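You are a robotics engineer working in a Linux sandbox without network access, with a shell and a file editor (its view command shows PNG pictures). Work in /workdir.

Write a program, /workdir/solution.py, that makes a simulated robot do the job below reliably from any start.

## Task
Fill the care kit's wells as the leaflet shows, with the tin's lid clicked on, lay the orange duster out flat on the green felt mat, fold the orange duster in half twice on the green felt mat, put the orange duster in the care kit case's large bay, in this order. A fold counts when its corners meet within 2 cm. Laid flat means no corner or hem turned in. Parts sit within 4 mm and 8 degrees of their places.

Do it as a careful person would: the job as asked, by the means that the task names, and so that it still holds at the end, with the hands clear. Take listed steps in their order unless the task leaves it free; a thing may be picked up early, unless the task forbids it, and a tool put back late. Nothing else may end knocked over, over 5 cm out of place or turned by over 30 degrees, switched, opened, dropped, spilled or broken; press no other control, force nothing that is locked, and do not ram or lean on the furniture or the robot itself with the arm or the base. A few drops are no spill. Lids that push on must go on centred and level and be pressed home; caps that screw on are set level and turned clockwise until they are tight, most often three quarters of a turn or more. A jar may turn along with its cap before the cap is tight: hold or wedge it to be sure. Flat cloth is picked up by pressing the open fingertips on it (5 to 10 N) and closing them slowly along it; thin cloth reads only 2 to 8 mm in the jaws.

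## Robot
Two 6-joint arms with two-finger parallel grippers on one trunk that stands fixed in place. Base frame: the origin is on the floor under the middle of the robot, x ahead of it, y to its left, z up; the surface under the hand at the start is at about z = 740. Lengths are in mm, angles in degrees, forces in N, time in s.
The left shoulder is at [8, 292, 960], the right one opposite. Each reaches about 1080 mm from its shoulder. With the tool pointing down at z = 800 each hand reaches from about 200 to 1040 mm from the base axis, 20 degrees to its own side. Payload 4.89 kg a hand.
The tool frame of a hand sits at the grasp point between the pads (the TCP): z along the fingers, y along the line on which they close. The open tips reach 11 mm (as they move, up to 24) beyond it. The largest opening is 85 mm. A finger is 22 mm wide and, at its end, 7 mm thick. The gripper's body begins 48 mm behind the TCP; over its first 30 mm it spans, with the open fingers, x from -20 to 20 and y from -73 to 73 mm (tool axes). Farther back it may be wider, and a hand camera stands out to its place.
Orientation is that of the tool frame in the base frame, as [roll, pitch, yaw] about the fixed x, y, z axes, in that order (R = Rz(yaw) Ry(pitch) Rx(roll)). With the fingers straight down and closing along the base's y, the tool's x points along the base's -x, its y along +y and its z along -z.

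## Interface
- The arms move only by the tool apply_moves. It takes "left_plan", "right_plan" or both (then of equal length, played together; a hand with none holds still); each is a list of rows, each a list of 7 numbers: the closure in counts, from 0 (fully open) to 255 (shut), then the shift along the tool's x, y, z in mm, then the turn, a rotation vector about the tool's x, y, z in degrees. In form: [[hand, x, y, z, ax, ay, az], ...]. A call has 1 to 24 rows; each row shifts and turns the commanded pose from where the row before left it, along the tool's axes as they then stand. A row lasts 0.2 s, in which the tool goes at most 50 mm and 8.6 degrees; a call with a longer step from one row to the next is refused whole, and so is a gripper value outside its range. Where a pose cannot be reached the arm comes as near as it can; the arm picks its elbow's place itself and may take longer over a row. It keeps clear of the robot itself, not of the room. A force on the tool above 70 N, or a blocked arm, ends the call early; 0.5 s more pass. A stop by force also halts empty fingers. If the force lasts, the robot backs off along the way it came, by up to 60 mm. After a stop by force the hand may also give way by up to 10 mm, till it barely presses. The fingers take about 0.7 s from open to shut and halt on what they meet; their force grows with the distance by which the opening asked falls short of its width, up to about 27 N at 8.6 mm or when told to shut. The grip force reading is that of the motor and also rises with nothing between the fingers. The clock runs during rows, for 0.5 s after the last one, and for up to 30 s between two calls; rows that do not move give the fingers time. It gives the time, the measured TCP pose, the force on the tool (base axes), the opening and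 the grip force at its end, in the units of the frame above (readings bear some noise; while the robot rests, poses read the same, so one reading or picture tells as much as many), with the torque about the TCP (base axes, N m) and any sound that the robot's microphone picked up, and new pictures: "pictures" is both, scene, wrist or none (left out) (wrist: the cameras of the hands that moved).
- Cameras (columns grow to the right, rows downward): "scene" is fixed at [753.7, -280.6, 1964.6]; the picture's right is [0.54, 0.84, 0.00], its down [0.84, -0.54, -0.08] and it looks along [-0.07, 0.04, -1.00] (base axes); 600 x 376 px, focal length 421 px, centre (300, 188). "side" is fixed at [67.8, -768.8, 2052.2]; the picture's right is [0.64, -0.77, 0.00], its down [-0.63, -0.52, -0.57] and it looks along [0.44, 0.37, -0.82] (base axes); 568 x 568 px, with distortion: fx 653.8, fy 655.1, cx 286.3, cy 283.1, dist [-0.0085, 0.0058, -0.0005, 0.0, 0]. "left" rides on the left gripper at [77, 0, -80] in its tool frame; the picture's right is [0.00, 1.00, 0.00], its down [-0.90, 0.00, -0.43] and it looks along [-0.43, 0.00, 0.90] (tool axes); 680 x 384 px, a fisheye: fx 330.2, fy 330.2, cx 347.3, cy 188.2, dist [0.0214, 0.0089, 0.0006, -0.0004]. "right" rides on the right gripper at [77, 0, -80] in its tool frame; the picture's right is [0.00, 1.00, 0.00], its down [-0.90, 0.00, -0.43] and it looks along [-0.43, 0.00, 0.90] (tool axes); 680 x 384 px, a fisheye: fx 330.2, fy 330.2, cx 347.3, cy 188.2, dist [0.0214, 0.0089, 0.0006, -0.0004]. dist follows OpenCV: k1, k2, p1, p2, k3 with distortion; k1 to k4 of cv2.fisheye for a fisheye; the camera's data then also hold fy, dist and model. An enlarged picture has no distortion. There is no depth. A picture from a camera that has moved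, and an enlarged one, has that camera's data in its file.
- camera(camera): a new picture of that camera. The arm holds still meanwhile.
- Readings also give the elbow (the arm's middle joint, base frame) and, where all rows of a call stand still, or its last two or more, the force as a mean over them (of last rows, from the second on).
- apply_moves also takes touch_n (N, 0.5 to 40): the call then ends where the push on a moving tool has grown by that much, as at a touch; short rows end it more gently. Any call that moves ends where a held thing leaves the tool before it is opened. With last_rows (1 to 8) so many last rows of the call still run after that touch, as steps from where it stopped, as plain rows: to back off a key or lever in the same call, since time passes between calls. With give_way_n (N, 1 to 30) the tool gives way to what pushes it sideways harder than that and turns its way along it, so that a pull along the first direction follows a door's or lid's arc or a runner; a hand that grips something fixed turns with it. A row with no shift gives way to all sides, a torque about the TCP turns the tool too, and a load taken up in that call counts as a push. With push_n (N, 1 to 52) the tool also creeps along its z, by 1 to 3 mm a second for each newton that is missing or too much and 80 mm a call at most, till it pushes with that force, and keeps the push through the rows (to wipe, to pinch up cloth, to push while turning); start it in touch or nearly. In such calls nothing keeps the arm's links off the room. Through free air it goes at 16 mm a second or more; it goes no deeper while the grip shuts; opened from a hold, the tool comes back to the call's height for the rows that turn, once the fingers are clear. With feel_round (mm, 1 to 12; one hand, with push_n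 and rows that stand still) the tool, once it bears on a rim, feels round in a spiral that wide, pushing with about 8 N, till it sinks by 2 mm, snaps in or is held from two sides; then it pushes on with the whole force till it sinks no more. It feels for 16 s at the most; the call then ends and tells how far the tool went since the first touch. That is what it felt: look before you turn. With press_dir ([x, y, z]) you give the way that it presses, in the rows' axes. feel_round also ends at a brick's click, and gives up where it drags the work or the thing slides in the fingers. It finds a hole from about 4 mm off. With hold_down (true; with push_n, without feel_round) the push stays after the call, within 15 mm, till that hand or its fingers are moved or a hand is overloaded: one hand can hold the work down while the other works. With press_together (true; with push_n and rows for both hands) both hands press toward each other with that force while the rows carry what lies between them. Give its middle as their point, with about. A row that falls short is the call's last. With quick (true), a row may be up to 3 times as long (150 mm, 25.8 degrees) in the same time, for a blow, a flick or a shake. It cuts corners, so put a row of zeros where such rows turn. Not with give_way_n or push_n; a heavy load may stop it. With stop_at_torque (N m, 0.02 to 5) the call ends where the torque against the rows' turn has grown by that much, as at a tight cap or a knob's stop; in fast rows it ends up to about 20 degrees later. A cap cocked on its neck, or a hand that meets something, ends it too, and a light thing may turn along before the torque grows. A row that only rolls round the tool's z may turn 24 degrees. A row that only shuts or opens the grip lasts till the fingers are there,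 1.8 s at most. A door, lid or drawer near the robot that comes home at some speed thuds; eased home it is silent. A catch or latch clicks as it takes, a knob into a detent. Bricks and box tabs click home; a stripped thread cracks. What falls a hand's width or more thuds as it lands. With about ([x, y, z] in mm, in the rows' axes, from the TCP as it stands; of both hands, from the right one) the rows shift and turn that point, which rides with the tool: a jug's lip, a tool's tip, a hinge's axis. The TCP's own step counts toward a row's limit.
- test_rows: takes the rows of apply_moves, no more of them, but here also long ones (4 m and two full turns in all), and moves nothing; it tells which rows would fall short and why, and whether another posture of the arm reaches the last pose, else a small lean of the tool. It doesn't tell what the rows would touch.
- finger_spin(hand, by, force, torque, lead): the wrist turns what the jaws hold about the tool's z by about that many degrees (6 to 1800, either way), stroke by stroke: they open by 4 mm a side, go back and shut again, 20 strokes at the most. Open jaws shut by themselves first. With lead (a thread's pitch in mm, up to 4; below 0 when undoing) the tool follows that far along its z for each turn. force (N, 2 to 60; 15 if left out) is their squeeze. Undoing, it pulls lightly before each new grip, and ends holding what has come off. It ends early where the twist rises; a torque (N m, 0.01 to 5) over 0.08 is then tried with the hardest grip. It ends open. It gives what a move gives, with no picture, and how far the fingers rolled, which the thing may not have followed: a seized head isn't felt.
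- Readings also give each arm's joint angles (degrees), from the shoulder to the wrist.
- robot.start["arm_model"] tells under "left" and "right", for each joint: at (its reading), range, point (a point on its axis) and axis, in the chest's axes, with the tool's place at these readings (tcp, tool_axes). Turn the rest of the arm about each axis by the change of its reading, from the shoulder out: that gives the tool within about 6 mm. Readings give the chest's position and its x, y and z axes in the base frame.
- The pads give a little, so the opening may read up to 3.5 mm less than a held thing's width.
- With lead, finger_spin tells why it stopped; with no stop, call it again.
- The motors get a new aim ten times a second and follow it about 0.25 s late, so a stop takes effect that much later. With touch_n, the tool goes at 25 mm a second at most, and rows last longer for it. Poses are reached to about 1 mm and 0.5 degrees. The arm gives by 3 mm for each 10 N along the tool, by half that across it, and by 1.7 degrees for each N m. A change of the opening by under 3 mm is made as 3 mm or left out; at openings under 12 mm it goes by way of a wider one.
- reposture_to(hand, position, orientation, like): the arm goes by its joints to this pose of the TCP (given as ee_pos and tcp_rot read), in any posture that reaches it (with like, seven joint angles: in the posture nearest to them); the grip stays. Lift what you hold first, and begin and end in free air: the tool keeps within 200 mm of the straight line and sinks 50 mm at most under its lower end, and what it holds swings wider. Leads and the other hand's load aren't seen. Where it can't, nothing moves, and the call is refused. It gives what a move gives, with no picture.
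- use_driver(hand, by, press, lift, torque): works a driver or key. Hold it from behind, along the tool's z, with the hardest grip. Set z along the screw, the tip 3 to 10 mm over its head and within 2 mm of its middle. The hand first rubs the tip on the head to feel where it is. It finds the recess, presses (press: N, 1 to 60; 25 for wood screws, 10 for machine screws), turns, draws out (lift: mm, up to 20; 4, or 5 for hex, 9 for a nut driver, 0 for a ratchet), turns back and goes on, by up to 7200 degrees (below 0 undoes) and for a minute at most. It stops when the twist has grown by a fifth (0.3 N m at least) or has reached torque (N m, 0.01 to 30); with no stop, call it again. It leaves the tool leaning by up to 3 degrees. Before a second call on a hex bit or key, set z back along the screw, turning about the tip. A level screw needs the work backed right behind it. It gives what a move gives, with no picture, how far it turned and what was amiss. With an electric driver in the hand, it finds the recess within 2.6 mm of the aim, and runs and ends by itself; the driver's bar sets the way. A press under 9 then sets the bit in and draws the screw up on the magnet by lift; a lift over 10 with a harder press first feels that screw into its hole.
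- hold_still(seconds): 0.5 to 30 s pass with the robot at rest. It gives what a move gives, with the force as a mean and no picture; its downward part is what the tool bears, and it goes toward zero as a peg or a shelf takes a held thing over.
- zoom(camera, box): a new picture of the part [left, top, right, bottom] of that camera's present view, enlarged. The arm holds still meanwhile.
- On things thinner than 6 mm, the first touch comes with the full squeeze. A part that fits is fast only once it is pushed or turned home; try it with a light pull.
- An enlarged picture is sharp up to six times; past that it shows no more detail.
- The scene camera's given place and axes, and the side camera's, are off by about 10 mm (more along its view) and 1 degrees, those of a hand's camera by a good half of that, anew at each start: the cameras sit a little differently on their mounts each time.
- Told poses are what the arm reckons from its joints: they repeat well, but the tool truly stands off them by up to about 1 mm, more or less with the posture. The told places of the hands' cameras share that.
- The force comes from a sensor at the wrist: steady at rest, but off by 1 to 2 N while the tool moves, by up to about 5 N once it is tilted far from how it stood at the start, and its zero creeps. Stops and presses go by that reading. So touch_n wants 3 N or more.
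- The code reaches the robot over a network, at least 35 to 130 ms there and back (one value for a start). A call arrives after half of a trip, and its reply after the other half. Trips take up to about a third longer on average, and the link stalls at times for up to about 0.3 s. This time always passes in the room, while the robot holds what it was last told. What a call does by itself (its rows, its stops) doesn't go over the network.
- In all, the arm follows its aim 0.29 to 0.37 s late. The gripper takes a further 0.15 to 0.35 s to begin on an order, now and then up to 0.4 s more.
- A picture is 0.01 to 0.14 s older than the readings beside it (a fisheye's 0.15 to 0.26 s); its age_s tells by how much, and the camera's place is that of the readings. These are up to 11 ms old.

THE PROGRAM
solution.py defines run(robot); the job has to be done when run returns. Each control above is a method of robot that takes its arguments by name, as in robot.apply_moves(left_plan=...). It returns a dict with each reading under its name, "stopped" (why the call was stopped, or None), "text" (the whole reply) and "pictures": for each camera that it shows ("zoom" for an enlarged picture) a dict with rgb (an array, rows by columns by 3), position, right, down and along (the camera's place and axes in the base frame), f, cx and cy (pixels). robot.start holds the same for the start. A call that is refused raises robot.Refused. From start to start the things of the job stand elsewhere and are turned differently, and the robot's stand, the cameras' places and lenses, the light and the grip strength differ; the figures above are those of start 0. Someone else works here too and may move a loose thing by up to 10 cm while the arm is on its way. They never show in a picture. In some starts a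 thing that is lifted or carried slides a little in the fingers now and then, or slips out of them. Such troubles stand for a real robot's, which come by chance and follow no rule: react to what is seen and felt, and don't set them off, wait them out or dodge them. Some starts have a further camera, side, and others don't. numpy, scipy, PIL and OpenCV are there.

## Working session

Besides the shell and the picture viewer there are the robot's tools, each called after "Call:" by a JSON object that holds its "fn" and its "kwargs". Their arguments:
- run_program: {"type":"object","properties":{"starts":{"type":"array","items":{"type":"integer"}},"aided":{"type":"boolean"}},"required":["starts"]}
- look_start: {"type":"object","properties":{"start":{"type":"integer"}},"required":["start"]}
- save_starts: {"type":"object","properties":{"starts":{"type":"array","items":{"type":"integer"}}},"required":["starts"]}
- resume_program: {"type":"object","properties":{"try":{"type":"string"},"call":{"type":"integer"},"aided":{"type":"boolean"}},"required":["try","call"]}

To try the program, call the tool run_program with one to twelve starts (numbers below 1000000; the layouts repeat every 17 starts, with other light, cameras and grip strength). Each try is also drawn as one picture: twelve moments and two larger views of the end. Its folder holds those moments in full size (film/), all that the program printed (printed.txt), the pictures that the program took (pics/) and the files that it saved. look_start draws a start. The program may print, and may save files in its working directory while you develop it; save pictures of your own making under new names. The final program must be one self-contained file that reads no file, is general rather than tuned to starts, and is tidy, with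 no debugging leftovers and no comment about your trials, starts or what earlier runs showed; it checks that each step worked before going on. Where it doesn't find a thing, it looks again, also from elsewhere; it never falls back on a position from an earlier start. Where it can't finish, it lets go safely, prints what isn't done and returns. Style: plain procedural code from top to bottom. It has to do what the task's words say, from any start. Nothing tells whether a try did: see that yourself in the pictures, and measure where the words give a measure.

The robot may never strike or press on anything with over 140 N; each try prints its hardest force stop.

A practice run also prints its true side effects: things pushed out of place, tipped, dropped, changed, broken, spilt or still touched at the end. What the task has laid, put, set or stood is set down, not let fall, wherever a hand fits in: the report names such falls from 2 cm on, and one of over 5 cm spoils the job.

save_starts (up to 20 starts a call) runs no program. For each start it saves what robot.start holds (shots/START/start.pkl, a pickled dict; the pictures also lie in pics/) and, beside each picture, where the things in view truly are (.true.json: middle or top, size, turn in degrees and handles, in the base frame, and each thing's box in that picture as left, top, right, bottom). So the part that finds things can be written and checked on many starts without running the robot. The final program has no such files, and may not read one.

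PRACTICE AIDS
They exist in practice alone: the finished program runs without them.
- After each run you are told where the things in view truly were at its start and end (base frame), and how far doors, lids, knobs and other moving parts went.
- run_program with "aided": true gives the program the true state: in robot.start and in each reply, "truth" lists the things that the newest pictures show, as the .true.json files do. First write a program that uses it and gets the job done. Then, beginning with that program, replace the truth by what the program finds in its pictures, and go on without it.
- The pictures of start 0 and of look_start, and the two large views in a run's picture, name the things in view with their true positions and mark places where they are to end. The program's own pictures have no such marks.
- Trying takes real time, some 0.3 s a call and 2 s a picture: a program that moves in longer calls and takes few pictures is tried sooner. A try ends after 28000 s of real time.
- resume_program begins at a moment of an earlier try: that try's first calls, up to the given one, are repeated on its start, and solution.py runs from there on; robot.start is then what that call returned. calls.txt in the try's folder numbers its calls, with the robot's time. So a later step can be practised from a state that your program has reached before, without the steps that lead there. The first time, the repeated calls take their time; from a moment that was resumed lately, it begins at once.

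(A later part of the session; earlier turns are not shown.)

```bash
cd /workdir/dev; cat p7_flat.py; cat dbg.py; cat x10.py y3.py z1.py z2.py
```

```text
# ---------------------------------------------------------------- laying the duster flat

DUSTER, CELL, STEP = 270.0, 1.5, 3.0


def redness(picture):
    rgb = colours(picture)
    return (rgb[..., 0] - rgb[..., 1]) / (rgb.sum(-1) + 0.15)


def outline_of(pictures, z=745.0):
    """The duster's outline, counter-clockwise at even steps, and how creased it is just inside each point."""
    cells = grid(beside_mat(0, 30, z), (255, 300), CELL)
    views = [top_view([picture], cells, redness) for picture in pictures]
    red = np.min([np.where(seen, value, 2) for value, seen in views], 0)
    least = np.where(in_case(cells, 25) | ~on_table(cells, 4), 0.165, 0.06)
    labels, count = ndimage.label(ndimage.binary_opening((red > least) & (red < 2) & on_table(cells, -15), iterations=2))
    if not count:
        return None
    covered = ndimage.binary_fill_holes(labels == 1 + np.argmax(np.bincount(labels.ravel())[1:]))
    border = max(cv2.findContours(covered.astype(np.uint8), cv2.RETR_EXTERNAL, cv2.CHAIN_APPROX_NONE)[0], key=len)[:, 0]
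    points = ndimage.gaussian_filter1d(cells[border[:, 1], border[:, 0]], 1, axis=0, mode="wrap")
    points = points if area(points) > 0 else points[::-1]
    along = np.concatenate([[0], np.cumsum(np.linalg.norm(np.diff(points, axis=0), axis=1))])
    points = np.column_stack([np.interp(np.arange(0, along[-1], STEP), along, column) for column in points.T])
    shade = [top_view([picture], cells, lambda picture: np.log(colours(picture)[..., 0] + 0.05))[0] for picture in pictures]
    inner = ndimage.binary_erosion(covered, iterations=4)
    slope = np.max([ndimage.gaussian_gradient_magnitude(one, 1) * ndimage.binary_erosion(seen, iterations=4)
                    for one, (_, seen) in zip(shade, views)], 0)
    creased = cv2.blur(np.clip(slope / 0.02 - 0.5, 0, 1) * inner, (41, 41)) / (cv2.blur(1.0 * inner, (41, 41)) + 1e-3)
    W['dbg'] = (cells, covered, slope, inner)
    return points, sample(creased.astype(np.float32), ((points - cells[0, 0]) / CELL)[:, 1::-1])


def area(points):
    return np.cross(points, np.roll(points, -1, 0))[:, 2].sum() / 2


def view_duster():
    """Looks down on the mat with both hands. Returns the duster's outline and its creases."""
    middle, span = pair_of_hands()
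    points = {hand: at_height(middle + (pose(hand)[0] - middle) * max(1, 240 / span), max(CRUISE, pose(hand)[0][2]))
              for hand in HANDS}
    glide({hand: [(point, reaching(hand, point, yaw_of(hand)))] for hand, point in points.items()}, within=25)
    W["grip"].update(left=0.0, right=0.0)
    for ahead, left in ((-125, 0), (-60, 60), (-170, -40)):
        points = {hand: beside_mat(ahead, left + SIDE[hand] * 115, 1050) for hand in HANDS}
        glide({hand: [(point, reaching(hand, point, 0))] for hand, point in points.items()}, rest=1)
        pictures = [take(hand) for hand in HANDS]
        found = outline_of(pictures)
        if found is not None and area(found[0]) > 6000:
            show(pictures, *found)
            return found
    raise Unfinished("the duster isn't found")


def directions(vectors):
    return vectors / np.maximum(np.linalg.norm(vectors, axis=-1, keepdims=True), 1e-9)


def bends(outline, leg):
    """The inner angle at each point of the outline, over legs of so many steps, and the direction that halves it."""
    back, ahead = (directions(np.roll(outline, steps, 0) - outline) for steps in (leg, -leg))
    angle = np.degrees(np.arctan2(np.cross(ahead, back)[:, 2], np.sum(ahead * back, 1))) % 360
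    return angle, np.cross(UP, directions(ahead - back))


def pinch_places(outline, creased):
    """For each point of the outline: how much it looks like a corner of one layer, where to pinch it, and the yaw."""
    angle, inward = bends(outline, 14)
    merit = (1 - np.minimum(creased, 0.7)) / (1 + ((angle - 90) / 26) ** 2) / (1 + ((bends(outline, 6)[0] - 95) / 35) ** 2)
    spots = outline + inward * np.clip(12 + 21 / np.tan(np.radians(angle[:, None] / 2)), 12, 46)
    return merit, spots, np.degrees(np.arctan2(inward[:, 1], inward[:, 0]))


def hindrance(spots):
    """What speaks against pinching at these spots: the mat's edge, the table's, the case, or a miss there before."""
    missed = sum(np.linalg.norm((spots - miss)[..., :2], axis=-1) < 25 for miss in W["missed"])
    return -0.3 * ~on_mat(spots, -5) - 5 * ~on_table(spots, 24) - 5 * in_case(spots, 35) - missed


def reachable_yaw(hand, spot, yaw, later=0.0):
    """The yaw nearest to this one, either way round, at which the hand can pinch here and later turn by so much."""
    middle = azimuth(hand, spot)
    for change in (0, 180, -180, 15, -15, 30, -30):
        turned = middle + wrap(yaw - middle) + change
        if max(abs(turned - middle), abs(turned + later - middle)) < 160 and pinch_pose(hand, spot, turned):
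            return turned
    return None


def pair_grips(spots, yaw, pitch=0):
    """The grips of two hands at these spots, closing along the heading yaw; None where the arms can't take them.

    Where there is room, the right hand's camera is turned toward the left hand, away from the case."""
    for sides in ((1, 1), (1, -1)):
        grips, room = {}, np.linalg.norm(spots[0] - spots[1]) - 70 * (sides[1] > 0)
        for hand, spot, side in zip(HANDS, spots, sides):
            grips[hand] = (spot, yaw - 90 * side, pitch * side * SIDE[hand])
            found = pinch_pose(hand, *grips[hand])
            if found is None or abs(grips[hand][1] - azimuth(hand, found[0])) > 168:
                room = -999
                break
            room += 200 * np.sin(np.radians(found[2])) * side * SIDE[hand]
        if room > 150:
            return grips
    return None


def best_hem(outline, creased):
    """The straight stretch of the outline that is most like a whole hem: its merit, its inward direction and the grips."""
    corners, count, choices = pinch_places(outline, creased)[0], len(outline), []
    inner = np.tan(np.radians(np.clip(bends(outline, 14)[0], 45, 89.9)))
    inset = np.round(np.clip(13 + 45 / inner, 13, 42) / STEP).astype(int)
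    for steps in range(48, min(104, count // 2)):
        indices = (np.arange(count)[:, None] + np.arange(steps + 1)) % count
        first, last = indices[:, 0], indices[:, -1]
        chord = outline[last] - outline
        astray = np.abs(np.cross(directions(chord)[:, None], outline[indices] - outline[:, None])[..., 2]).max(1)
        inward = np.cross(UP, directions(outline[indices[:, -9]] - outline[indices[:, 8]]))
        spots = outline[np.column_stack([first + inset, last - inset[last]]) % count] + 31 * inward[:, None]
        merit = (corners + corners[last] - astray / 50 - creased[indices].mean(1) + hindrance(spots).sum(1)
                 - np.minimum(np.abs(np.linalg.norm(chord, axis=1) - 266) / 90, 0.6))
        fit = np.linalg.norm(spots[:, 1] - spots[:, 0], axis=1) > 90
        choices += [(merit[index], inward[index], spots[index]) for index in np.flatnonzero(fit)]
    for merit, inward, spots in sorted(choices, key=lambda choice: -choice[0])[:800]:
        for ordered in (spots, spots[::-1]):
            line = ordered[0] - ordered[1]
            yaw = wrap(bearing(line) - 90)
            grips = abs(yaw) < 97 and pair_grips(ordered, yaw, 12 * (np.linalg.norm(line) < 160))
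            if grips:
                return merit, inward, grips
    return -9, None, None


def over_mat(*ways):
    return [(beside_mat(ahead, 35, z), 0, 0) for ahead, z in ways]


def bring_back(hands):
    """Draws the duster onto the mat and lets it go there, after a move that was cut short."""
    note("BRING BACK")
    lift(hands, 1060 - W["aim"][hands[0]][0][2])
    for ahead, z in ((-150, 1060), (60, 790)):
        points = {hand: beside_mat(ahead, 35 + 80 * SIDE[hand] * (len(hands) - 1), z) for hand in hands}
        glide({hand: [(point, reaching(hand, point, yaw_of(hand)))] for hand, point in points.items()}, within=25)
    let_go(hands)


def lay_by_hem(inward, grips):
    """Lifts the duster by a hem, pulls that taut, and draws each face over the mat in turn, which opens the other hem.

    Then it lets the held hem hang over the table's edge and slides the duster in, which opens that one too."""
    if not pinch(grips, inward):
        W["missed"] += [grip[0] for grip in grips.values()]
        return let_go(HANDS)
    yaw, span = grips["left"][1] + 90, pair_of_hands()[1]
    middle = at_height(link_hands(yaw), 860) + 40 * inward
    ways = [(middle, yaw, 0), (at_height((middle + beside_mat(-100, 35, 0)) / 2, 1020), 0.7 * yaw, 0), *over_mat((-110, 1060))]
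    if together(ways, step=35):
        return bring_back(HANDS)
    glide({hand: [(W["aim"][hand][0] + SIDE[hand] * vec(0, 330 - span, 0) / 2, W["aim"][hand][1])] for hand in HANDS},
          step=4, touch_n=3.5)
    taut = pair_of_hands()[1] - 6
    W["link"] = {hand: (vec(0, SIDE[hand] * taut / 2, 0), W["link"][hand][1]) for hand in HANDS}
    note("stretch", yaw, inward @ heading(yaw), span, taut)
    for ways in (over_mat((-265, 1060), (-265, 880)), over_mat((-200, 870), (100, 880), (170, 960), (180, 1040), (180, 1040)),
                 over_mat((-50, 810), (-200, 785), (-255, 770))):
        if together(ways, step=35):
            return bring_back(HANDS)
    let_go(HANDS)
    outline = view_duster()[0]
    slide(outline, vec(W["mat"][0] + 95 - np.percentile(outline[:, 0], 85), 0, 0))


def slide(outline, travel):
    """Presses on the duster's two leading corners and slides it along the mat."""
    course = 90 * np.round(bearing(travel) / 90)
    outward = [heading(course + turn) for turn in (45, -45)]
    spots = [outline[np.argmax(outline @ way)] - 30 * way for way in outward]
    line = spots[0] - spots[1]
    if np.linalg.norm(line) < 130:
        return
    poses = {}
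    for hand, spot in zip(HANDS, spots if line @ (-0.5, 1, 0) > 0 else spots[::-1]):
        W["grip"][hand] = counts(12)
        axes = max((leant(hand, at_height(end, 775), down(0), 32) for end in (spot, spot + travel)), key=lean_of)
        point = at_height(spot, MAT_TOP + 2 + 11 * np.sin(np.radians(lean_of(axes)))) - tip_length(12) * axes[:, 2]
        poses[hand] = [(point + up * UP, axes) for up in (90, 14)]
    if not glide(poses, within=10):
        touch_down(HANDS)
        glide({hand: [W["aim"][hand], (W["aim"][hand][0] + travel, W["aim"][hand][1])] for hand in HANDS}, step=10, push_n=5)
        note("slid", travel, force("left"), force("right"), pose("left")[0] - W["mat"], pose("right")[0] - W["mat"])
    lift(HANDS, 70, step=25)


def lay_by_corner(outline, creased):
    """Lifts the duster by its likeliest corner, so that it falls out of its folds, and draws it over the mat."""
    merits, spots, yaws = pinch_places(outline, creased)
    ways = [beside_mat(*way) for way in ((-265, 170, 1110), (-265, 170, 830), (-190, 125, 795), (55, -25, 785), (65, -30, 770))]
    hands = HANDS if np.linalg.norm((ways[0] - W["base"]["left"])[:2]) < 400 else HANDS[::-1]
    for index, hand in itertools.product(np.argsort(-merits - hindrance(spots)), hands):
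        spot, yaw = spots[index], reachable_yaw(hand, spots[index], yaws[index])
        if yaw is not None:
            break
    note("corner", hand, merits[index])
    park(other(hand), spot)
    if not pinch({hand: (spot, yaw, 0)}):
        W["missed"].append(spot)
        return let_go([hand])
    inward, middle = heading(yaws[index]), azimuth(hand, W["mat"])
    course = middle + np.clip(wrap(-30 + yaw - yaws[index] - middle), -140, 140)
    if (sweep(hand, [at_height(spot + 30 * inward, 880), at_height(spot + 40 * inward, 1110)], yaw, step=35)
            or sweep(hand, ways[:1], course, rest=2) or sweep(hand, ways[1:], course, step=35)):
        return bring_back([hand])
    let_go([hand])


def fit_corners(outline):
    """The corners of the four-sided figure that fits the outline, and how far the outline strays from it."""
    box = cv2.boxPoints(cv2.minAreaRect(outline[:, :2].astype(np.float32)))
    corners = np.column_stack([box, np.full(4, outline[0, 2])])
    corners = corners if area(corners) > 0 else corners[::-1]
    for _ in range(3):
        sides = directions(np.roll(corners, -1, 0) - corners)
        offsets = np.cross(sides[:, None], outline - corners[:, None])[..., 2]
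        lines = []
        for side in range(4):
            own = outline[np.abs(offsets).argmin(0) == side, :2]
            if len(own) < 5:
                return corners, 99.0
            dx, dy, x, y = cv2.fitLine(own.astype(np.float32), cv2.DIST_HUBER, 2, 0.01, 0.01).ravel()
            lines.append(np.cross((x, y, 1), (x + dx, y + dy, 1)))
        crossings = np.cross(np.roll(lines, 1, 0), lines)
        corners[:, :2] = crossings[:, :2] / (crossings[:, 2:] + 1e-9)
    missing = np.linalg.norm(outline - corners[:, None], axis=2).min(1)
    return corners, max(np.abs(offsets).min(0).max(), missing.max())


def side_lengths(corners):
    return np.linalg.norm(np.roll(corners, -1, 0) - corners, axis=1)


def measure_duster():
    """The duster's corners, its sides from the shortest to the longest, and how far it is from four-sided."""
    corners, astray = fit_corners(view_duster()[0])
    note("measured", np.sort(side_lengths(corners)), astray)
    return corners, np.sort(side_lengths(corners)), astray


def lay_flat():
    """Works the duster till it lies open on the mat. Returns its corners."""
    W["missed"], W["in the way"], shares = [], obstacles(), []
    for _ in range(ROUNDS):
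        outline, creased = view_duster()
        corners, astray = fit_corners(outline)
        share, missed = area(outline) / DUSTER ** 2, len(W["missed"])
        note("flat?", share, side_lengths(corners), astray)
        if astray < 11 and side_lengths(corners).min() > DUSTER - 14:
            if on_mat(corners, 2).all():
                return corners
            slide(outline, (beside_mat(-35, 25, 0) - corners.mean(0)) * (1, 1, 0))
            continue
        merit, inward, grips = best_hem(outline, creased)
        note("hem", merit)
        stuck = len(shares) > 2 and share < min(max(shares[:-2]) + 0.03, 0.6)
        if share > 0.3 and merit > -0.9 and not stuck and (shares or share > 0.45):
            lay_by_hem(inward, grips)
            shares.append(share)
        else:
            lay_by_corner(outline, creased)
            shares = [0.0]
        W["missed"] = W["missed"] if len(W["missed"]) > missed else []
    view_duster()
    raise Unfinished("the duster doesn't come to lie flat")


# ---- debug helpers
import time, pickle, json
from PIL import Image
T0=time.time()
LOG=open('log.txt','w')
def log(*a): print(*a,file=LOG,flush=True)
class Spy:
    def __init__(s,robot): s.r=robot; s.start=robot.start; s.Refused=robot.Refused; s.n=0; keep(robot.start)
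    def __getattr__(s,name):
        f=getattr(s.r,name)
        def g(**k):
            r=f(**k); s.n+=1; keep(r); return r
        return g
def truth(name): return W['truth'][name]
def keep(r):
    for t in r.get('truth') or []: W.setdefault('truth',{})[t['name']]=t
def dbegin(robot):
    if 'arm_model' not in robot.start: robot.start['arm_model']=pickle.load(open('/workdir/shots/0/start.pkl','rb'))['arm_model']
    begin(Spy(robot))
    W['wide']={c:dict(p,camera=c) for c,p in robot.start['pictures'].items() if c not in HANDS and c!='zoom'}
def save(tag,im):
    W['nsave']=W.get('nsave',0)+1
    Image.fromarray(im).save(f"d{W['nsave']:02d}_{tag}.png")
def enlarge(camera, centre, half):
    whole = W["wide"][camera]
    pixels = project(whole, grid(centre, half, 2 * half).reshape(-1, 3))
    rows, columns = whole["rgb"].shape[:2]
    low, high = np.maximum(pixels.min(0), 0), np.minimum(pixels.max(0), (columns, rows))
    return take(camera, [*low, *high])
def snap(cam,tag,box=None):
    p=take(cam,box); save(tag,p['rgb']); return p
def topview(tag,cam='scene',half=260):
    c=np.array(truth('green felt mat')['top'])
    p=enlarge(cam,c,half)
    if cam!='scene': save(tag,p['rgb']); return p
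    im=sample(p['rgb'],project(p,grid(c,half,1.25)))[::-1,::-1].copy()
    t=truth('orange duster')
    for i,k in enumerate(t['own_corners']):
        q=on_level(p,project(p,k),c[2])
        u,v=(half-(q[1]-c[1]))/1.25,(half-(q[0]-c[0]))/1.25
        cv2.putText(im,str(i),(int(u)-4,int(v)+4),0,0.4,(0,0,255),1)
    save(tag,im); return p
def st(tag=''):
    r=W['reply']
    log(f"[{time.time()-T0:.0f}s/{r['clock']} #{W['robot'].n}] {tag}", (r['stopped'] or '')[:60], *[f"{h[0]}: {np.round(pose(h)[0],1)} gap {gap(h)} F {force(h)}" for h in HANDS])
def cl(tag=''):
    t=truth('orange duster'); c=np.array(t['own_corners'])
    log('   cloth',tag,c.astype(int).tolist(),'open',t['lies_open'],'top',t['top_z'],'sides',np.round(np.linalg.norm(c-np.roll(c,-1,0),axis=1)))
    return c
FULL=dict(tin='beeswax tin',lid='beeswax tin lid',brush='buffing brush',slicker='edge slicker',eraser='suede eraser',dauber='wool dauber',dye='leather dye bottle',oil='leather oil bottle')
np.set_printoptions(suppress=True,linewidth=200,precision=1)
def note(tag,*a):
    o=[]
    for x in a:
        if isinstance(x,dict): save(tag.replace(' ','')+('_'+a[0][:8] if isinstance(a[0],str) else ''),x['rgb']); W.setdefault('keep',[]).append((tag,str(a[0])[:9],{k:v for k,v in x.items() if k not in('likeness','evidence','fingers')},{k:W.get(k) for k in('case','hold','mount','gain','mat')},list(W['filled']),pose(x['camera']) if x['camera'] in HANDS else None))
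        elif isinstance(x,np.ndarray) and x.ndim==3 and x.dtype==np.uint8: save(tag.replace(' ',''),x)
        else: o.append(round(float(x),2) if isinstance(x,(float,np.floating)) else x)
    r=W['reply']; t=W.get('truth',{}).get(FULL.get(a[0]) if a and isinstance(a[0],str) else None)
    log(f"[{time.time()-T0:.0f}/{r['clock']:.0f} #{W['robot'].n}]",tag,*o,'|',(r['stopped'] or '')[:50],'| gap',gap('left'),gap('right'),*(['| true',t['centre'],t['yaw'],t['tilt']] if t and tag in('survey','inspect','hover','filled','hold','close','LOST','fallen','picked fallen') else []))
def show(pictures,outline,creased):
    cells,covered,slope,inner=W['dbg']
    im=top_view(pictures,cells,lambda p:p['rgb'][...,0])[0]
    rgb=np.dstack([top_view(pictures,cells,lambda p:colours(p)[...,k])[0] for k in range(3)])
    im=np.clip(rgb*255,0,255).astype(np.uint8).copy()
    def px(p): q=(np.array(p,float)-cells[0,0])/CELL; return (int(round(q[1])),int(round(q[0])))
    W.setdefault('missed',[]); m=pinch_places(outline,creased)[0]
    hm,side,grips=best_hem(outline,creased)
    for spot,yaw,_ in (grips or {}).values(): cv2.line(im,px(spot+22*heading(yaw+90)),px(spot-22*heading(yaw+90)),(0,255,255),2)
    for p,c in zip(outline,creased): cv2.circle(im,px(p),0,(255,255,255))
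    t=W.get('truth',{}).get('orange duster')
    if t:
        for k in t['own_corners']: cv2.circle(im,px(k),3,(0,0,255),1)
    im=im[::-1,::-1].copy()
    for i in range(len(m)):
        if m[i]>0.15 and m[i]>=m[np.arange(i-8,i+9)%len(m)].max():
            u,v=px(outline[i]); cv2.putText(im,f'{m[i]:.1f}',(im.shape[1]-u,im.shape[0]-v),0,0.45,(255,255,0),1)
    if t: cv2.putText(im,f"{t['lies_open']} a{area(outline)/270**2:.2f} h{hm:.1f} e{fit_corners(outline)[1]:.0f}",(5,330),0,0.6,(255,255,255),2)
    if W.get('offline'): return im
    save('top',im)
    W.setdefault('views',[]).append(dict(pictures=[{k:v for k,v in p.items() if k not in('likeness','evidence','fingers')} for p in pictures],truth=t,W={k:W.get(k) for k in('case','mount','gain','mat')}))
    pickle.dump(W['views'],open('views.pkl','wb'))
    if t: cl()
def cl(tag=''):
    t=truth('orange duster'); c=np.array(t['own_corners'])
    log('   cloth',tag,(c-W['mat']).astype(int).tolist(),'open',t['lies_open'],'top',t['top_z']-742,'sides',np.round(np.linalg.norm(c-np.roll(c,-1,0),axis=1)),'diag',np.round(np.linalg.norm(c[:2]-c[2:],axis=1)))
    return c
def run(robot):
    dbegin(robot)
    try:
        find_mat(robot); park('right'); calibrate('left'); park('left')
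        pictures=calibrate('right'); find_case()
        q=fit_outlines([('mat',p) for p in pictures]+[('case',look_into_case(t)) for t in (0,-90,90)],(7,4,2,2),True)
        note('case',q,W['case'],truth('care kit case')['centre'],truth('care kit case')['yaw'])
        for name in SHAPES: fill(name)
    except Unfinished as e: log('UNFINISHED',e)
    finally: pickle.dump(W.get('keep'),open('keep.pkl','wb'))
ROUNDS=7; OPEN=40; ROLL=5; FROM='020_start2'; STAGE=0
def shape(tag):
    outline,_=view_duster(); corners,astray=fit_corners(outline); note(tag,side_lengths(corners),astray); return corners
def folds(corners,stage=0):
    if stage<1: fold_first(corners); corners=shape('fold1')
    outward=(1 if W["mat"][1] < -100 else -1)*heading(82)
    if stage<2: fold_second(corners); corners=shape('fold2')
    if side_lengths(corners).max()<160: put_in_bay(corners,outward); cl('end')
def run(robot):
    resumed='arm_model' not in robot.start or W.get('x')
    dbegin(robot); log('wall',time.strftime('%X'))
    try:
        if robot.start['clock']>5:
            W.update(pickle.load(open(f'/workdir/runs/{FROM}/views.pkl','rb'))[-1]['W']); W['missed']=[]
            folds(shape('begin'),STAGE)
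        else:
            find_mat(robot); park('right'); calibrate('left'); park('left'); calibrate('right')
            t=truth('care kit case'); W['case']=vec(*t['centre'][:2],740,t['yaw'])
            folds(lay_flat())
    except Unfinished as e: log('UNFINISHED',e)
    except Exception:
        import traceback; log(traceback.format_exc())
    log('wall',time.strftime('%X'))
ROUNDS=9; OPEN=38; FLIP=True; TRIES=1; FROM='020_start2'
def run(robot):
    dbegin(robot); log('wall',time.strftime('%X'))
    try:
        W.update(pickle.load(open(f'/workdir/runs/{FROM}/views.pkl','rb'))[-1]['W']); W['missed']=[]
        fold_and_stow()
    except Exception:
        import traceback; log(traceback.format_exc())
    log('wall',time.strftime('%X'))
ROUNDS=9; OPEN=40; OFF=0; FLIP=0; TRIES=1; FROM='020_start2'
def run(robot):
    dbegin(robot); log('wall',time.strftime('%X'))
    try:
        W.update(pickle.load(open(f'/workdir/runs/{FROM}/views.pkl','rb'))[-1]['W']); W['missed']=[]
        put_in_bay(measure_duster()[0])
    except Exception:
        import traceback; log(traceback.format_exc())
    log('wall',time.strftime('%X'))
```

```bash
cd /workdir/dev; cat p2_camera.py p3_mat.py p4_parts.py
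```

```text
# ---------------------------------------------------------------- cameras

CAMERA_PLACE = vec(77, 0, -80)
CAMERA_AXES = np.array([[0, -0.903, -0.43], [1, 0, 0], [0, -0.43, 0.903]])


def take(camera, box=None):
    """A new picture, or an enlarged part of the camera's view."""
    if box is None:
        picture = W["robot"].camera(camera=camera)["pictures"][camera]
    else:
        picture = W["robot"].zoom(camera=camera, box=[int(round(side)) for side in box])["pictures"]["zoom"]
    return dict(picture, camera=camera, gap=gap(camera) if camera in HANDS else None)


def frame(picture, mount=None):
    """The camera's place and axes (as columns), corrected by what is known of its mount."""
    if mount is None:
        mount = W["mount"].get(picture["camera"], np.zeros(6))
    axes = np.column_stack([picture["right"], picture["down"], picture["along"]])
    return picture["position"] + axes @ mount[:3], axes @ Rotation.from_rotvec(mount[3:], degrees=True).as_matrix()


def lens(picture, radius):
    """Distorted radius for a ray's angle off the axis (fisheye) or its tangent (other lenses)."""
    k = picture.get("dist")
    if k is None:
        return radius
    r2 = radius * radius
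    if picture["model"] == "fisheye":
        return radius * (1 + r2 * (k[0] + r2 * (k[1] + r2 * (k[2] + r2 * k[3]))))
    return radius * (1 + r2 * (k[0] + r2 * (k[1] + r2 * k[4])))


def project(picture, points, mount=None):
    """Pixel positions of points given in the base frame."""
    place, axes = frame(picture, mount)
    local = (np.asarray(points, float) - place) @ axes
    across = np.maximum(np.hypot(local[..., 0], local[..., 1]), 1e-9)
    if picture.get("model") == "fisheye":
        radius = np.arctan2(across, local[..., 2])
    else:
        radius = np.minimum(across / np.maximum(local[..., 2], 1e-3), 3.0)
    scale = lens(picture, radius) / across
    return np.stack([picture["cx"] + picture["f"] * scale * local[..., 0],
                     picture["cy"] + picture.get("fy", picture["f"]) * scale * local[..., 1]], -1)


def rays(picture, pixels):
    """The camera's place and the unit directions in which it sees these pixels."""
    place, axes = frame(picture)
    pixels = np.asarray(pixels, float)
    x = (pixels[..., 0] - picture["cx"]) / picture["f"]
    y = (pixels[..., 1] - picture["cy"]) / picture.get("fy", picture["f"])
    seen = np.maximum(np.hypot(x, y), 1e-9)
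    radius = seen.copy()
    for _ in range(6):
        radius = radius * seen / lens(picture, radius)
    angle = radius if picture.get("model") == "fisheye" else np.arctan(radius)
    local = np.stack([np.sin(angle) * x / seen, np.sin(angle) * y / seen, np.cos(angle)], -1)
    return place, local @ axes.T


def on_level(picture, pixels, z):
    place, directions = rays(picture, pixels)
    return place + directions * ((z - place[2]) / np.minimum(directions[..., 2:], -1e-3))


def grid(centre, half, cell):
    """Level points around the centre; rows run along x and columns along y."""
    half = np.broadcast_to(half, 2)
    x, y = (np.arange(-h, h + cell / 2, cell) for h in half)
    return np.stack(np.broadcast_arrays(centre[0] + x[:, None], centre[1] + y[None, :], centre[2]), -1)


def sample(image, pixels):
    """The image's values at any array of pixel positions."""
    flat = pixels.reshape(-1, 2).astype(np.float32)
    table = np.vstack([flat, np.zeros((256 - len(flat) % 256, 2), np.float32)]).reshape(-1, 256, 2)
    values = cv2.remap(image, table, None, cv2.INTER_LINEAR, borderMode=cv2.BORDER_REPLICATE)
    return values.reshape(-1, *image.shape[2:])[:len(flat)].reshape(*pixels.shape[:-1], *image.shape[2:])


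def in_view(picture, pixels):
    """Which pixels lie in the picture and clear of the hand's own fingers."""
    rows, columns = picture["rgb"].shape[:2]
    u, v = pixels[..., 0], pixels[..., 1]
    inside = (u > 2) & (u < columns - 3) & (v > 2) & (v < rows - 3)
    return inside & (sample(fingers(picture), pixels) == 0)


def fingers(picture):
    if "fingers" not in picture:
        plain = picture.get("model") != "fisheye"
        picture["fingers"] = np.zeros(picture["rgb"].shape[:2], np.uint8) if plain else finger_mask(picture)
    return picture["fingers"]


def finger_mask(picture):
    """The part of a hand's picture that its fingers and the lens's rim may cover."""
    rows, columns = picture["rgb"].shape[:2]
    mask = np.zeros((rows, columns), np.uint8)
    place, axes = frame(picture, np.zeros(6))
    tool = axes @ CAMERA_AXES.T
    tcp = place - tool @ CAMERA_PLACE
    inner, tip = picture["gap"] / 2, tip_length(picture["gap"])
    for side in (-1, 1):
        for (y0, y1), (z0, z1), x in (((inner, inner + 8), (tip, tip - 40), 11),
                                      ((inner + 6, inner + 14), (tip - 18, tip - 45), 11),
                                      ((inner + 4, max(inner + 32, 55)), (tip - 44, -70), 19)):
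            block = [(a, side * b, c) for a in (-x, x) for b in (y0, y1) for c in (z0, z1)]
            outline = cv2.convexHull(project(picture, tcp + np.array(block) @ tool.T).astype(np.int32))
            cv2.fillConvexPoly(mask, outline, 255)
    mask[rows - 8:] = 255
    v, u = np.mgrid[:rows, :columns]
    mask[np.hypot(u - picture["cx"], v - picture["cy"]) > 1.08 * picture["f"]] = 255
    return cv2.dilate(mask, np.ones((7, 7) if picture["camera"] in W["mount"] else (41, 41), np.uint8))


# ---------------------------------------------------------------- seeing the mat and the case

TABLE, MAT_TOP, MAT_HALF = 740.0, 742.0, 184.8
# The case in its own axes: x across it, y from the wells toward the large bay, z up from its underside.
FLOOR, FOAM, RIM = 6.0, 20.0, 26.0
CASE = (0.0, 0.0, 95.0, 169.0)
INSERT = (0.0, -87.7, 88.0, 74.9)
BAY = (0.0, 78.0, 87.0, 83.0)
WELLS = {"tin": (-52.6, -124.4, 27, 27), "brush": (37.0, -132.8, 41, 16.5), "slicker": (34.3, -86.9, 43, 12),
         "eraser": (22.5, -40.3, 10, 20), "dauber": (65.2, -39.4, 15.4, 15.4), "dye": (-19.3, -40.9, 14.4, 14.4),
         "oil": (-64.3, -54.7, 16.9, 16.9)}


def colours(picture):
    """The picture with its colour cast and exposure evened out, so that the table is mid grey."""
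    gain = W["gain"].get(picture["camera"], np.ones(3) / 255)
    return cv2.GaussianBlur(picture["rgb"].astype(np.float32), (3, 3), 0.6) * gain.astype(np.float32)


def greenness(rgb):
    return (rgb[..., 1] - np.maximum(rgb[..., 0], rgb[..., 2])) / (rgb[..., 1] + 0.05)


def placed(place, points):
    """Points of a thing in the base frame; its place is x, y, z and yaw."""
    return place[:3] + np.asarray(points, float) @ spin(UP, place[3]).T


def rectangle(box, z, spacing):
    """Points along the sides of a level rectangle (middle x, y and half sizes), and the outward direction at each."""
    points, outward = [], []
    for side in range(4):
        out, across = heading(90 * side), heading(90 * side + 90)
        depth, length = box[2 + side % 2], box[3 - side % 2] - 3
        for place in np.linspace(-length, length, int(2 * length / spacing) + 2):
            points.append(vec(box[0], box[1], z) + depth * out + place * across)
            outward.append(out)
    return np.array(points), np.array(outward)


def outlines(thing, picture):
    """A thing's edges in its own axes, their outward directions, and a picture that gets darker across them."""
    rgb = colours(picture)
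    if thing == "mat":
        return [(*rectangle((0, 0, MAT_HALF, MAT_HALF), 0, 6), 2 * np.maximum(-0.02, greenness(rgb)) * rgb[..., 1])]
    eye = (picture["position"] - W["case"][:3]) @ spin(UP, W["case"][3])
    wells = [rectangle(box, FOAM, 4) for name, box in WELLS.items() if name not in W["filled"]]
    points, outward = rectangle(INSERT, RIM, 4)
    behind_rim = np.sum((eye - points) * outward, 1) > -10
    inner = [np.vstack(both) for both in zip((points[behind_rim], outward[behind_rim]), *wells)]
    points, outward = rectangle(CASE, RIM, 6)
    over_rim = np.sum((eye - points) * outward, 1) < 0
    return [(*inner, -np.log(rgb[..., 0] + 0.03)), (points[over_rim], outward[over_rim], 2 * np.minimum(0.2, rgb[..., 0] - rgb[..., 2]))]


def find_edges(picture, feature, points, outward, reach):
    """Where the feature falls most steeply across an outline: which points, their pixels and normals."""
    middle = project(picture, points)
    tangent = project(picture, points + np.cross(UP, outward)) - middle
    normal = tangent[:, ::-1] * (1, -1) / np.maximum(np.linalg.norm(tangent, axis=1, keepdims=True), 1e-9)
    normal *= np.sign(np.sum(normal * (project(picture, points + outward) - middle), 1, keepdims=True))
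    steps = np.arange(-reach - 2, reach + 2.1, 0.5)
    pixels = middle[:, None] + steps[:, None] * normal[:, None]
    profile = sample(feature, pixels)
    fall = profile[:, :-6] - profile[:, 6:]
    rows, best = np.arange(len(points)), fall[:, 1:-1].argmax(1) + 1
    before, peak, after = (fall[rows, best + k] for k in (-1, 0, 1))
    place = steps[best + 3] + 0.25 * (after - before) / np.maximum(2 * peak - before - after, 1e-6)
    good = (peak > 0.08) & (peak >= np.maximum(before, after)) & in_view(picture, pixels[rows, best + 3])
    return good, (middle + place[:, None] * normal)[good], normal[good]


def fit_outlines(sights, reaches, remount=False):
    """Fits the places of the mat and the case, and on request the camera's mount, to their edges.

    A sight is a thing's name and a picture. Returns the share of the edges in view that fit."""
    hand = sights[0][1]["camera"]
    start = np.concatenate([W["mount"].get(hand, np.zeros(6)), W["mat place"], W["case"]])
    spread = np.concatenate([vec(8, 8, 8, 1, 1, 1) * remount, (30, 30, 0, 2), (4, 4, 0.5 * remount, 2)])
    slots = {"mat": slice(6, 10), "case": slice(10, 14)}
    models = [(slots[thing], picture, *outline) for thing, picture in sights for outline in outlines(thing, picture)]

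    def misses(change):
        values = start + change * spread
        return np.concatenate([change] + [
            np.sum((project(picture, placed(values[slot], points[good]), values[:6]) - pixels) * normal, 1)
            for (slot, picture, points, _, _), (good, pixels, normal) in zip(models, edges)])

    change, values = np.zeros(14), start
    for reach in reaches:
        edges, in_sight = [], 0
        for slot, picture, points, outward, feature in models:
            points, outward = placed(values[slot], points), outward @ spin(UP, values[slot][3]).T
            edges.append(find_edges(picture, feature, points, outward, reach))
            in_sight += in_view(picture, project(picture, points)).sum()
        change = least_squares(misses, change, loss="cauchy", f_scale=max(0.4, reach / 8), max_nfev=20).x
        values = start + change * spread
        W["mount"][hand] = values[:6]
    W["mat place"], W["case"] = values[slots["mat"]], values[slots["case"]]
    W["mat"] = W["mat place"][:3]
    return np.sum(np.abs(misses(change)[14:]) < 1.2) / max(in_sight, 60)


def top_view(pictures, cells, feature):
    """The mean over the pictures of a feature at these points, and whether any of them shows the point."""
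    total, views = 0.0, 0
    for picture in pictures:
        pixels = project(picture, cells)
        seen = in_view(picture, pixels)
        total, views = total + seen * sample(feature(picture).astype(np.float32), pixels), views + seen
    return total / np.maximum(views, 1), views > 0


def search_mat(pictures):
    """The middle of the green square that these pictures show, or None."""
    cells = grid(vec(700, 0, MAT_TOP), (600, 800), 8.0)
    green = np.minimum(1.0, 1.5 * top_view(pictures, cells, lambda picture: greenness(colours(picture)) > 0.14)[0])
    side = int(2 * MAT_HALF / 8)
    inside = cv2.blur(green, (side, side))
    score = 2 * inside * side ** 2 - cv2.blur(green, (side + 8, side + 8)) * (side + 8) ** 2
    best = np.unravel_index(score.argmax(), score.shape)
    return cells[best] if inside[best] > 0.45 else None


def balance(camera, pictures):
    """Takes a camera's colour cast and exposure from the table round the mat."""
    points = W["mat"] + rectangle((0, 0, MAT_HALF + 20, MAT_HALF + 20), 0, 8)[0]
    table = np.vstack([sample(p["rgb"], project(p, points))[in_view(p, project(p, points))] for p in pictures])
    grey = table[np.ptp(table, axis=1) < 0.3 * table.max(1)]
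    if len(grey) > 20:
        W["gain"][camera] = 0.5 / np.median(grey, 0)


def search_case(pictures):
    """The place of the dark insert with the light bay beside it, or None."""
    def contrast(picture):
        rgb = colours(picture)
        dark = (rgb.max(-1) < 0.4) & (rgb[..., 0] > rgb[..., 1]) & (rgb[..., 1] - rgb[..., 2] < 0.045)
        return 1.0 * dark - ((rgb[..., 1] > 0.4) & (rgb[..., 1] > 1.15 * rgb[..., 2]) & (rgb[..., 0] > rgb[..., 1]))

    cells = grid(at_height(W["mat"] - (0, 330, 0), TABLE + FOAM), (360, 420), 4.0)
    view = top_view(pictures, cells, contrast)[0].astype(np.float32)
    best = (0.0, None)
    for yaw in range(0, 360, 4):
        x, y, _ = np.moveaxis(grid(np.zeros(3), 196, 4.0) @ spin(UP, yaw), -1, 0)
        insert = (np.abs(x) < INSERT[2]) & (np.abs(y - INSERT[1]) < INSERT[3])
        pattern = np.float32(2.0 * insert - ((np.abs(x) < 95) & (np.abs(y) < 169)))
        score = cv2.filter2D(view, -1, pattern, borderType=cv2.BORDER_CONSTANT) / np.abs(pattern).sum()
        peak = np.unravel_index(score.argmax(), score.shape)
        if score[peak] > best[0]:
            best = (score[peak], vec(*cells[peak][:2], TABLE, yaw))
    W['dbg']=best[0]
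    return best[1] if best[0] > 0.4 else None


# ---------------------------------------------------------------- seeing the parts

# Redness, yellowness and lightness of each colour, and how much each of them varies.
PALETTE = {
    "table": (0, 0, 0, 0.012, 0.012, 0.35), "mat": (-0.11, 0.08, -0.3, 0.015, 0.012, 0.2),
    "duster": (0.21, 0.15, -0.1, 0.045, 0.03, 0.45), "floor": (0.14, 0.09, -0.4, 0.03, 0.02, 0.4),
    "pine": (0.08, 0.13, 0.35, 0.03, 0.03, 0.25),
    "steel": (0.01, 0.015, -0.3, 0.02, 0.02, 0.5), "wax": (0.05, 0.17, 0.3, 0.03, 0.045, 0.17),
    "shade": (-0.08, 0.06, -1.0, 0.05, 0.035, 0.35), "green": (-0.13, 0.09, -0.3, 0.03, 0.022, 0.25),
    "print": (-0.05, 0.04, 0.15, 0.03, 0.02, 0.25), "bristles": (0.02, 0.015, -1.65, 0.03, 0.02, 0.4),
    "rosewood": (0.235, 0.07, -0.25, 0.05, 0.018, 0.35), "ebony": (0.08, 0.025, -0.95, 0.02, 0.012, 0.3, 0.035, 0, -0.3, 0.013, 0.012, 0.25),
    "band": (0.08, 0.08, 0.05, 0.022, 0.028, 0.28), "shadow": (0, 0, -0.7, 0.013, 0.013, 0.3),
    "blue": (-0.11, -0.15, -0.2, 0.03, 0.035, 0.45), "wool": (0.025, 0.04, -0.35, 0.02, 0.02, 0.35),
    "beech": (0.1, 0.11, -0.05, 0.03, 0.022, 0.35), "red": (0.35, 0.02, -0.8, 0.11, 0.02, 0.3),
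    "label": (0.025, 0.04, -0.1, 0.02, 0.02, 0.35), "black": (0.01, -0.01, -0.75, 0.015, 0.015, 0.5),
    "amber": (0.13, 0.24, -0.15, 0.035, 0.05, 0.35), "white": (0.005, -0.005, 0.55, 0.015, 0.02, 0.18),
}
SURROUNDINGS = ("table", "shadow", "mat", "duster", "floor")

# Each shape is a stack of layers: colour, bottom, top, half length at the bottom and at the top, and
# for those that are not round also half width and place along the length.
SHAPES = {
    "tin": [("steel", 0, 23, 26, 26), ("steel", 23, 30, 24.5, 24.5), ("wax", 30, 30, 23.3, 23.3)],
    "lid": [("shade", 0, 9, 26.2, 26.2), ("green", 9, 9, 26, 26), ("print", 9, 9, 21.2, 21.2),
            ("green", 9, 9, 19.6, 19.6), ("print", 9, 9, 14, 14)],
    "brush": [("bristles", 0, 15.5, 40, 40, 15.5, 0), ("rosewood", 16, 30, 40, 39.5, 15.3, 0)],
    "slicker": [("ebony", 1, 27, 42, 42, 11, 0)] + [("band", 27, 28, 1.7, 1.7, 11.2, 14 * k) for k in range(-2, 3)],
    "eraser": [("blue", 0, 33.5, 19, 19, 9, 0)],
    "dauber": [("wool", 0, 12, 14.3, 14.3), ("beech", 12, 20, 13.3, 13), ("beech", 20, 26, 13, 9),
               ("beech", 26, 50, 8.5, 9.5)],
    "dye": [("red", 0, 16, 13.5, 13.5), ("label", 16, 38, 13.7, 13.7), ("red", 38, 46, 13.5, 13.5),
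            ("red", 46, 54, 13.5, 8), ("black", 55, 68, 10.3, 10.2)],
    "oil": [("amber", 0, 19, 16, 16), ("label", 19, 43, 16.2, 16.2), ("amber", 43, 53, 16, 16),
            ("amber", 53, 61, 16, 8.5), ("white", 62.5, 76, 10.5, 10.4)],
}
HALLMARKS = {"tin": {"wax": 30}, "lid": {"print": 9, "green": 9}, "brush": {"rosewood": 26},
             "slicker": {"ebony": 24, "band": 27}, "eraser": {"blue": 26}, "dauber": {"beech": 30},
             "dye": {"red": 46}, "oil": {"amber": 52}}


def likeness(picture, colour):
    """The probability density of each pixel's tint under a colour of the palette."""
    known = picture.setdefault("likeness", {})
    if not known:
        rgb = colours(picture)
        total = rgb.sum(-1) + 0.15
        known["tints"] = np.dstack([(rgb[..., 0] - rgb[..., 1]) / total, (rgb[..., 1] - rgb[..., 2]) / total,
                                    np.log(total / 1.65)])
    if colour not in known:
        known[colour] = np.mean([(1 + np.square((known["tints"] - mean) / spread).sum(-1) / 8) ** -5.5 / spread.prod()
                                 for mean, spread in np.float32(PALETTE[colour]).reshape(-1, 2, 3)], 0)
    return known[colour]


def evidence(picture, colour):
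    """For each pixel, from -1 to 1: how much more it looks like this colour than like the surroundings."""
    known = picture.setdefault("evidence", {})
    if colour not in known:
        rival = 40 + sum(likeness(picture, name) / (3 if name in SURROUNDINGS else 25) for name in PALETTE if name != colour)
        known[colour] = np.clip(np.log(likeness(picture, colour) / rival) / 3, -1, 1) * (fingers(picture) == 0)
    return known[colour]


def skeleton(name):
    """For each layer of a shape, points round its bottom and its top, in the part's own axes."""
    turn = np.radians(np.arange(7.5, 360, 15))
    ring = np.column_stack([np.cos(turn), np.sin(turn)])
    layers = []
    for _, bottom, top, low, high, *box in SHAPES[name]:
        cuts = [np.sign(ring) * (half - 1.5, box[0] - 1.5) + 1.5 * ring + (box[1], 0) if box else half * ring
                for half in (low, high)]
        layers.append(np.column_stack([np.vstack(cuts), np.repeat((bottom, top), len(ring))]))
    return np.array(layers)


def is_round(name):
    return len(SHAPES[name][0]) == 5


def window(picture, name, points):
    """What is needed to compare a part with the picture near these points, or None if they are out of view."""
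    pixels = project(picture, points.reshape(-1, 3))
    if in_view(picture, pixels).mean() < 0.3:
        return None
    size = np.ptp(pixels, axis=0).max()
    scale = float(np.clip(200 / size, 1.5, 4))
    corner = pixels.min(0) - 0.35 * size
    columns, rows = np.int32((np.ptp(pixels, axis=0) + 0.7 * size) * scale)
    zoom = np.array([[scale, 0, -scale * corner[0]], [0, scale, -scale * corner[1]]])
    maps = [evidence(picture, layer[0]) for layer in SHAPES[name]]
    maps.append(np.maximum(0, np.max([evidence(picture, colour) for colour in HALLMARKS[name]], 0)))
    maps = np.array([cv2.warpAffine(image, zoom, (columns, rows)).ravel() for image in maps])
    return dict(picture=picture, corner=corner, scale=scale, shape=(rows, columns), maps=maps)


def agreement(view, points):
    """Paints a part's layers, far ones first, and sums the evidence that each finds for its colour."""
    canvas = np.zeros(view["shape"], np.uint8)
    pixels = np.int32((project(view["picture"], points) - view["corner"]) * view["scale"] * 16)
    cv2.polylines(canvas, [cv2.convexHull(pixels.reshape(-1, 2))], True, len(points) + 1, len(canvas) // 10, shift=4)
    rise = unit(points[0, -1] - points[0, points.shape[1] // 2 - 1])
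    for layer in range(len(points))[::1 if (view["picture"]["position"] - points[-1].mean(0)) @ rise > 0 else -1]:
        cv2.fillConvexPoly(canvas, cv2.convexHull(pixels[layer]), layer + 1, shift=4)
    covered = np.flatnonzero(canvas)
    layers = canvas.ravel()[covered] - 1
    areas = np.bincount(layers, minlength=len(points) + 1) + 1
    means = np.bincount(layers, view["maps"][layers, covered], len(points) + 1) / areas
    return np.average(means[:-1], weights=np.sqrt(areas[:-1])) - means[-1]


def fit_part(name, pictures, foot, axes, freedoms, first=4.0, last=0.2):
    """Shifts and turns a part along the given freedoms till it agrees best with the pictures.

    A freedom is a shift in mm and a rotation vector in degrees. Returns the score, the foot and the axes."""
    bones = skeleton(name)
    views = [view for view in (window(p, name, foot + bones @ axes.T) for p in pictures) if view]
    if not views:
        return -1.0, foot, axes

    def score(place, turn):
        return np.mean([agreement(view, place + bones @ turn.T) for view in views])

    best, step = score(foot, axes), first
    while step >= last:
        before = best
        for freedom, way in itertools.product(np.array(freedoms, float), (step, -step)):
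            turn = spin(freedom[3:], way) @ axes
            place = foot + way * freedom[:3] + (axes - turn)[:, 2] * SHAPES[name][-1][2] / 2
            value = score(place, turn)
            if value > best:
                best, foot, axes = value, place, turn
        if best == before:
            step /= 2
    return best, foot, axes


def sliding(name):
    return [(1, 0, 0, 0, 0, 0), (0, 1, 0, 0, 0, 0)] + ([] if is_round(name) else [(0, 0, 0, 0, 0, 2)])


def on_mat(point, margin=0.0):
    return np.abs(point - W["mat"])[..., :2].max(-1) < MAT_HALF + margin


def on_table(point, margin=0.0):
    """Whether a place lies on the open part of the table: past its near edge and short of the leaflet."""
    ahead, left = np.moveaxis(point - W["mat"], -1, 0)[:2]
    return (ahead > margin - 222) & (left < 600 - margin) & ((ahead < 88 - margin) | (left < 205 - margin))


def in_case(point, margin=0.0):
    local = (point - W["case"][:3]) @ spin(UP, W["case"][3])
    return (np.abs(local[..., 0]) < CASE[2] + margin) & (np.abs(local[..., 1]) < CASE[3] + margin)


def grounded(point):
    """The point under this one on the table, the mat or the inside of the case."""
    if in_case(point, -6):
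        return at_height(point, W["case"][2] + (FLOOR if (point - W["case"][:3]) @ heading(W["case"][3] + 90) > -9 else FOAM))
    return at_height(point, MAT_TOP if on_mat(point) else TABLE)


def likely_places(name, pictures, centre, half, height=None):
    """The places in a stretch of the table where a part's colours show most; the case is left out unless a height is given."""
    votes = 1.0
    for colour, usual in HALLMARKS[name].items():
        cells = grid(at_height(centre, TABLE + (height or usual)), half, 3.0)
        view = top_view(pictures, cells, lambda picture: np.maximum(evidence(picture, colour), 0))[0]
        votes = votes * cv2.GaussianBlur(view, (0, 0), SHAPES[name][0][3] / 8 + 1)
    votes = votes * on_table(cells) * (height is not None or ~in_case(cells, 5))
    peaks = np.argwhere((votes == ndimage.maximum_filter(votes, 11)) & (votes > 0.15 * votes.max()))
    return [cells[peak] for peak in sorted(map(tuple, peaks), key=lambda peak: -votes[peak])[:5]]


def search_part(name, pictures, centre, half):
    """The best match for an upright part in a stretch of the table: score, foot and axes."""
    matches = [(-1.0, centre, np.eye(3))]
    for place in likely_places(name, pictures, centre, half):
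        tries = [fit_part(name, pictures, grounded(place), spin(UP, yaw), sliding(name), 7, 3)
                 for yaw in ([0] if is_round(name) else range(0, 180, 30))]
        _, foot, axes = max(tries, key=lambda match: match[0])
        along = [(*axes[:, 0], 0, 0, 0)]
        score, foot, axes = fit_part(name, pictures, grounded(foot), axes, along + sliding(name), 14, 0.8)
        if on_table(foot, -4) and not in_case(foot):
            matches.append((score, foot, axes))
    return max(matches, key=lambda match: match[0])


def search_fallen(name, pictures, centre, half):
    """The best match for a part that may lie any way up and on anything: score, foot and axes."""
    height = SHAPES[name][-1][2]
    postures = [spin(UP, yaw) for yaw in ([0] if is_round(name) else range(0, 180, 30))]
    postures += [spin(UP, yaw) @ spin((1, 0, 0), 90) for yaw in range(0, 360, 30) if height > 10]
    postures += [spin(UP, yaw) @ spin((0, 1, 0), 90) for yaw in range(0, 180, 30) if name == "eraser"]
    level, free = np.eye(6)[[0, 1, 5]] * (1, 1, 1, 2, 2, 2), np.eye(6) * (1, 1, 1, 3, 3, 3)
    matches = [(-1.0, centre, np.eye(3))]
    for place, axes in itertools.product(likely_places(name, pictures, centre, half, 25)[:3], postures):
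        foot = at_height(place - axes[:, 2] * height / 2, grounded(place)[2] - (skeleton(name) @ axes.T)[..., 2].min())
        matches.append(fit_part(name, pictures, foot, axes, level, 8, 2))
    matches = [fit_part(name, pictures, foot, axes, level, 2) for _, foot, axes in sorted(matches, key=lambda match: -match[0])[:4]]
    leaning = [fit_part(name, pictures, foot, axes, free, 4, 0.4) for _, foot, axes in matches if len(pictures) > 1]
    matches += [(score - 0.1, foot, axes) for score, foot, axes in leaning]
    return max(matches, key=lambda match: match[0] + 0.05 * match[2][2, 2])


def behind(picture, parts):
    """The picture with these parts (name, foot and axes of each) blanked out like the fingers."""
    mask = fingers(picture).copy()
    for name, foot, axes in parts:
        hull = cv2.convexHull(project(picture, foot + skeleton(name).reshape(-1, 3) @ axes.T).astype(np.int32))
        cv2.fillConvexPoly(mask, hull, 255)
        cv2.polylines(mask, [hull], True, 255, 15)
    return dict(picture, fingers=mask, evidence={})
```

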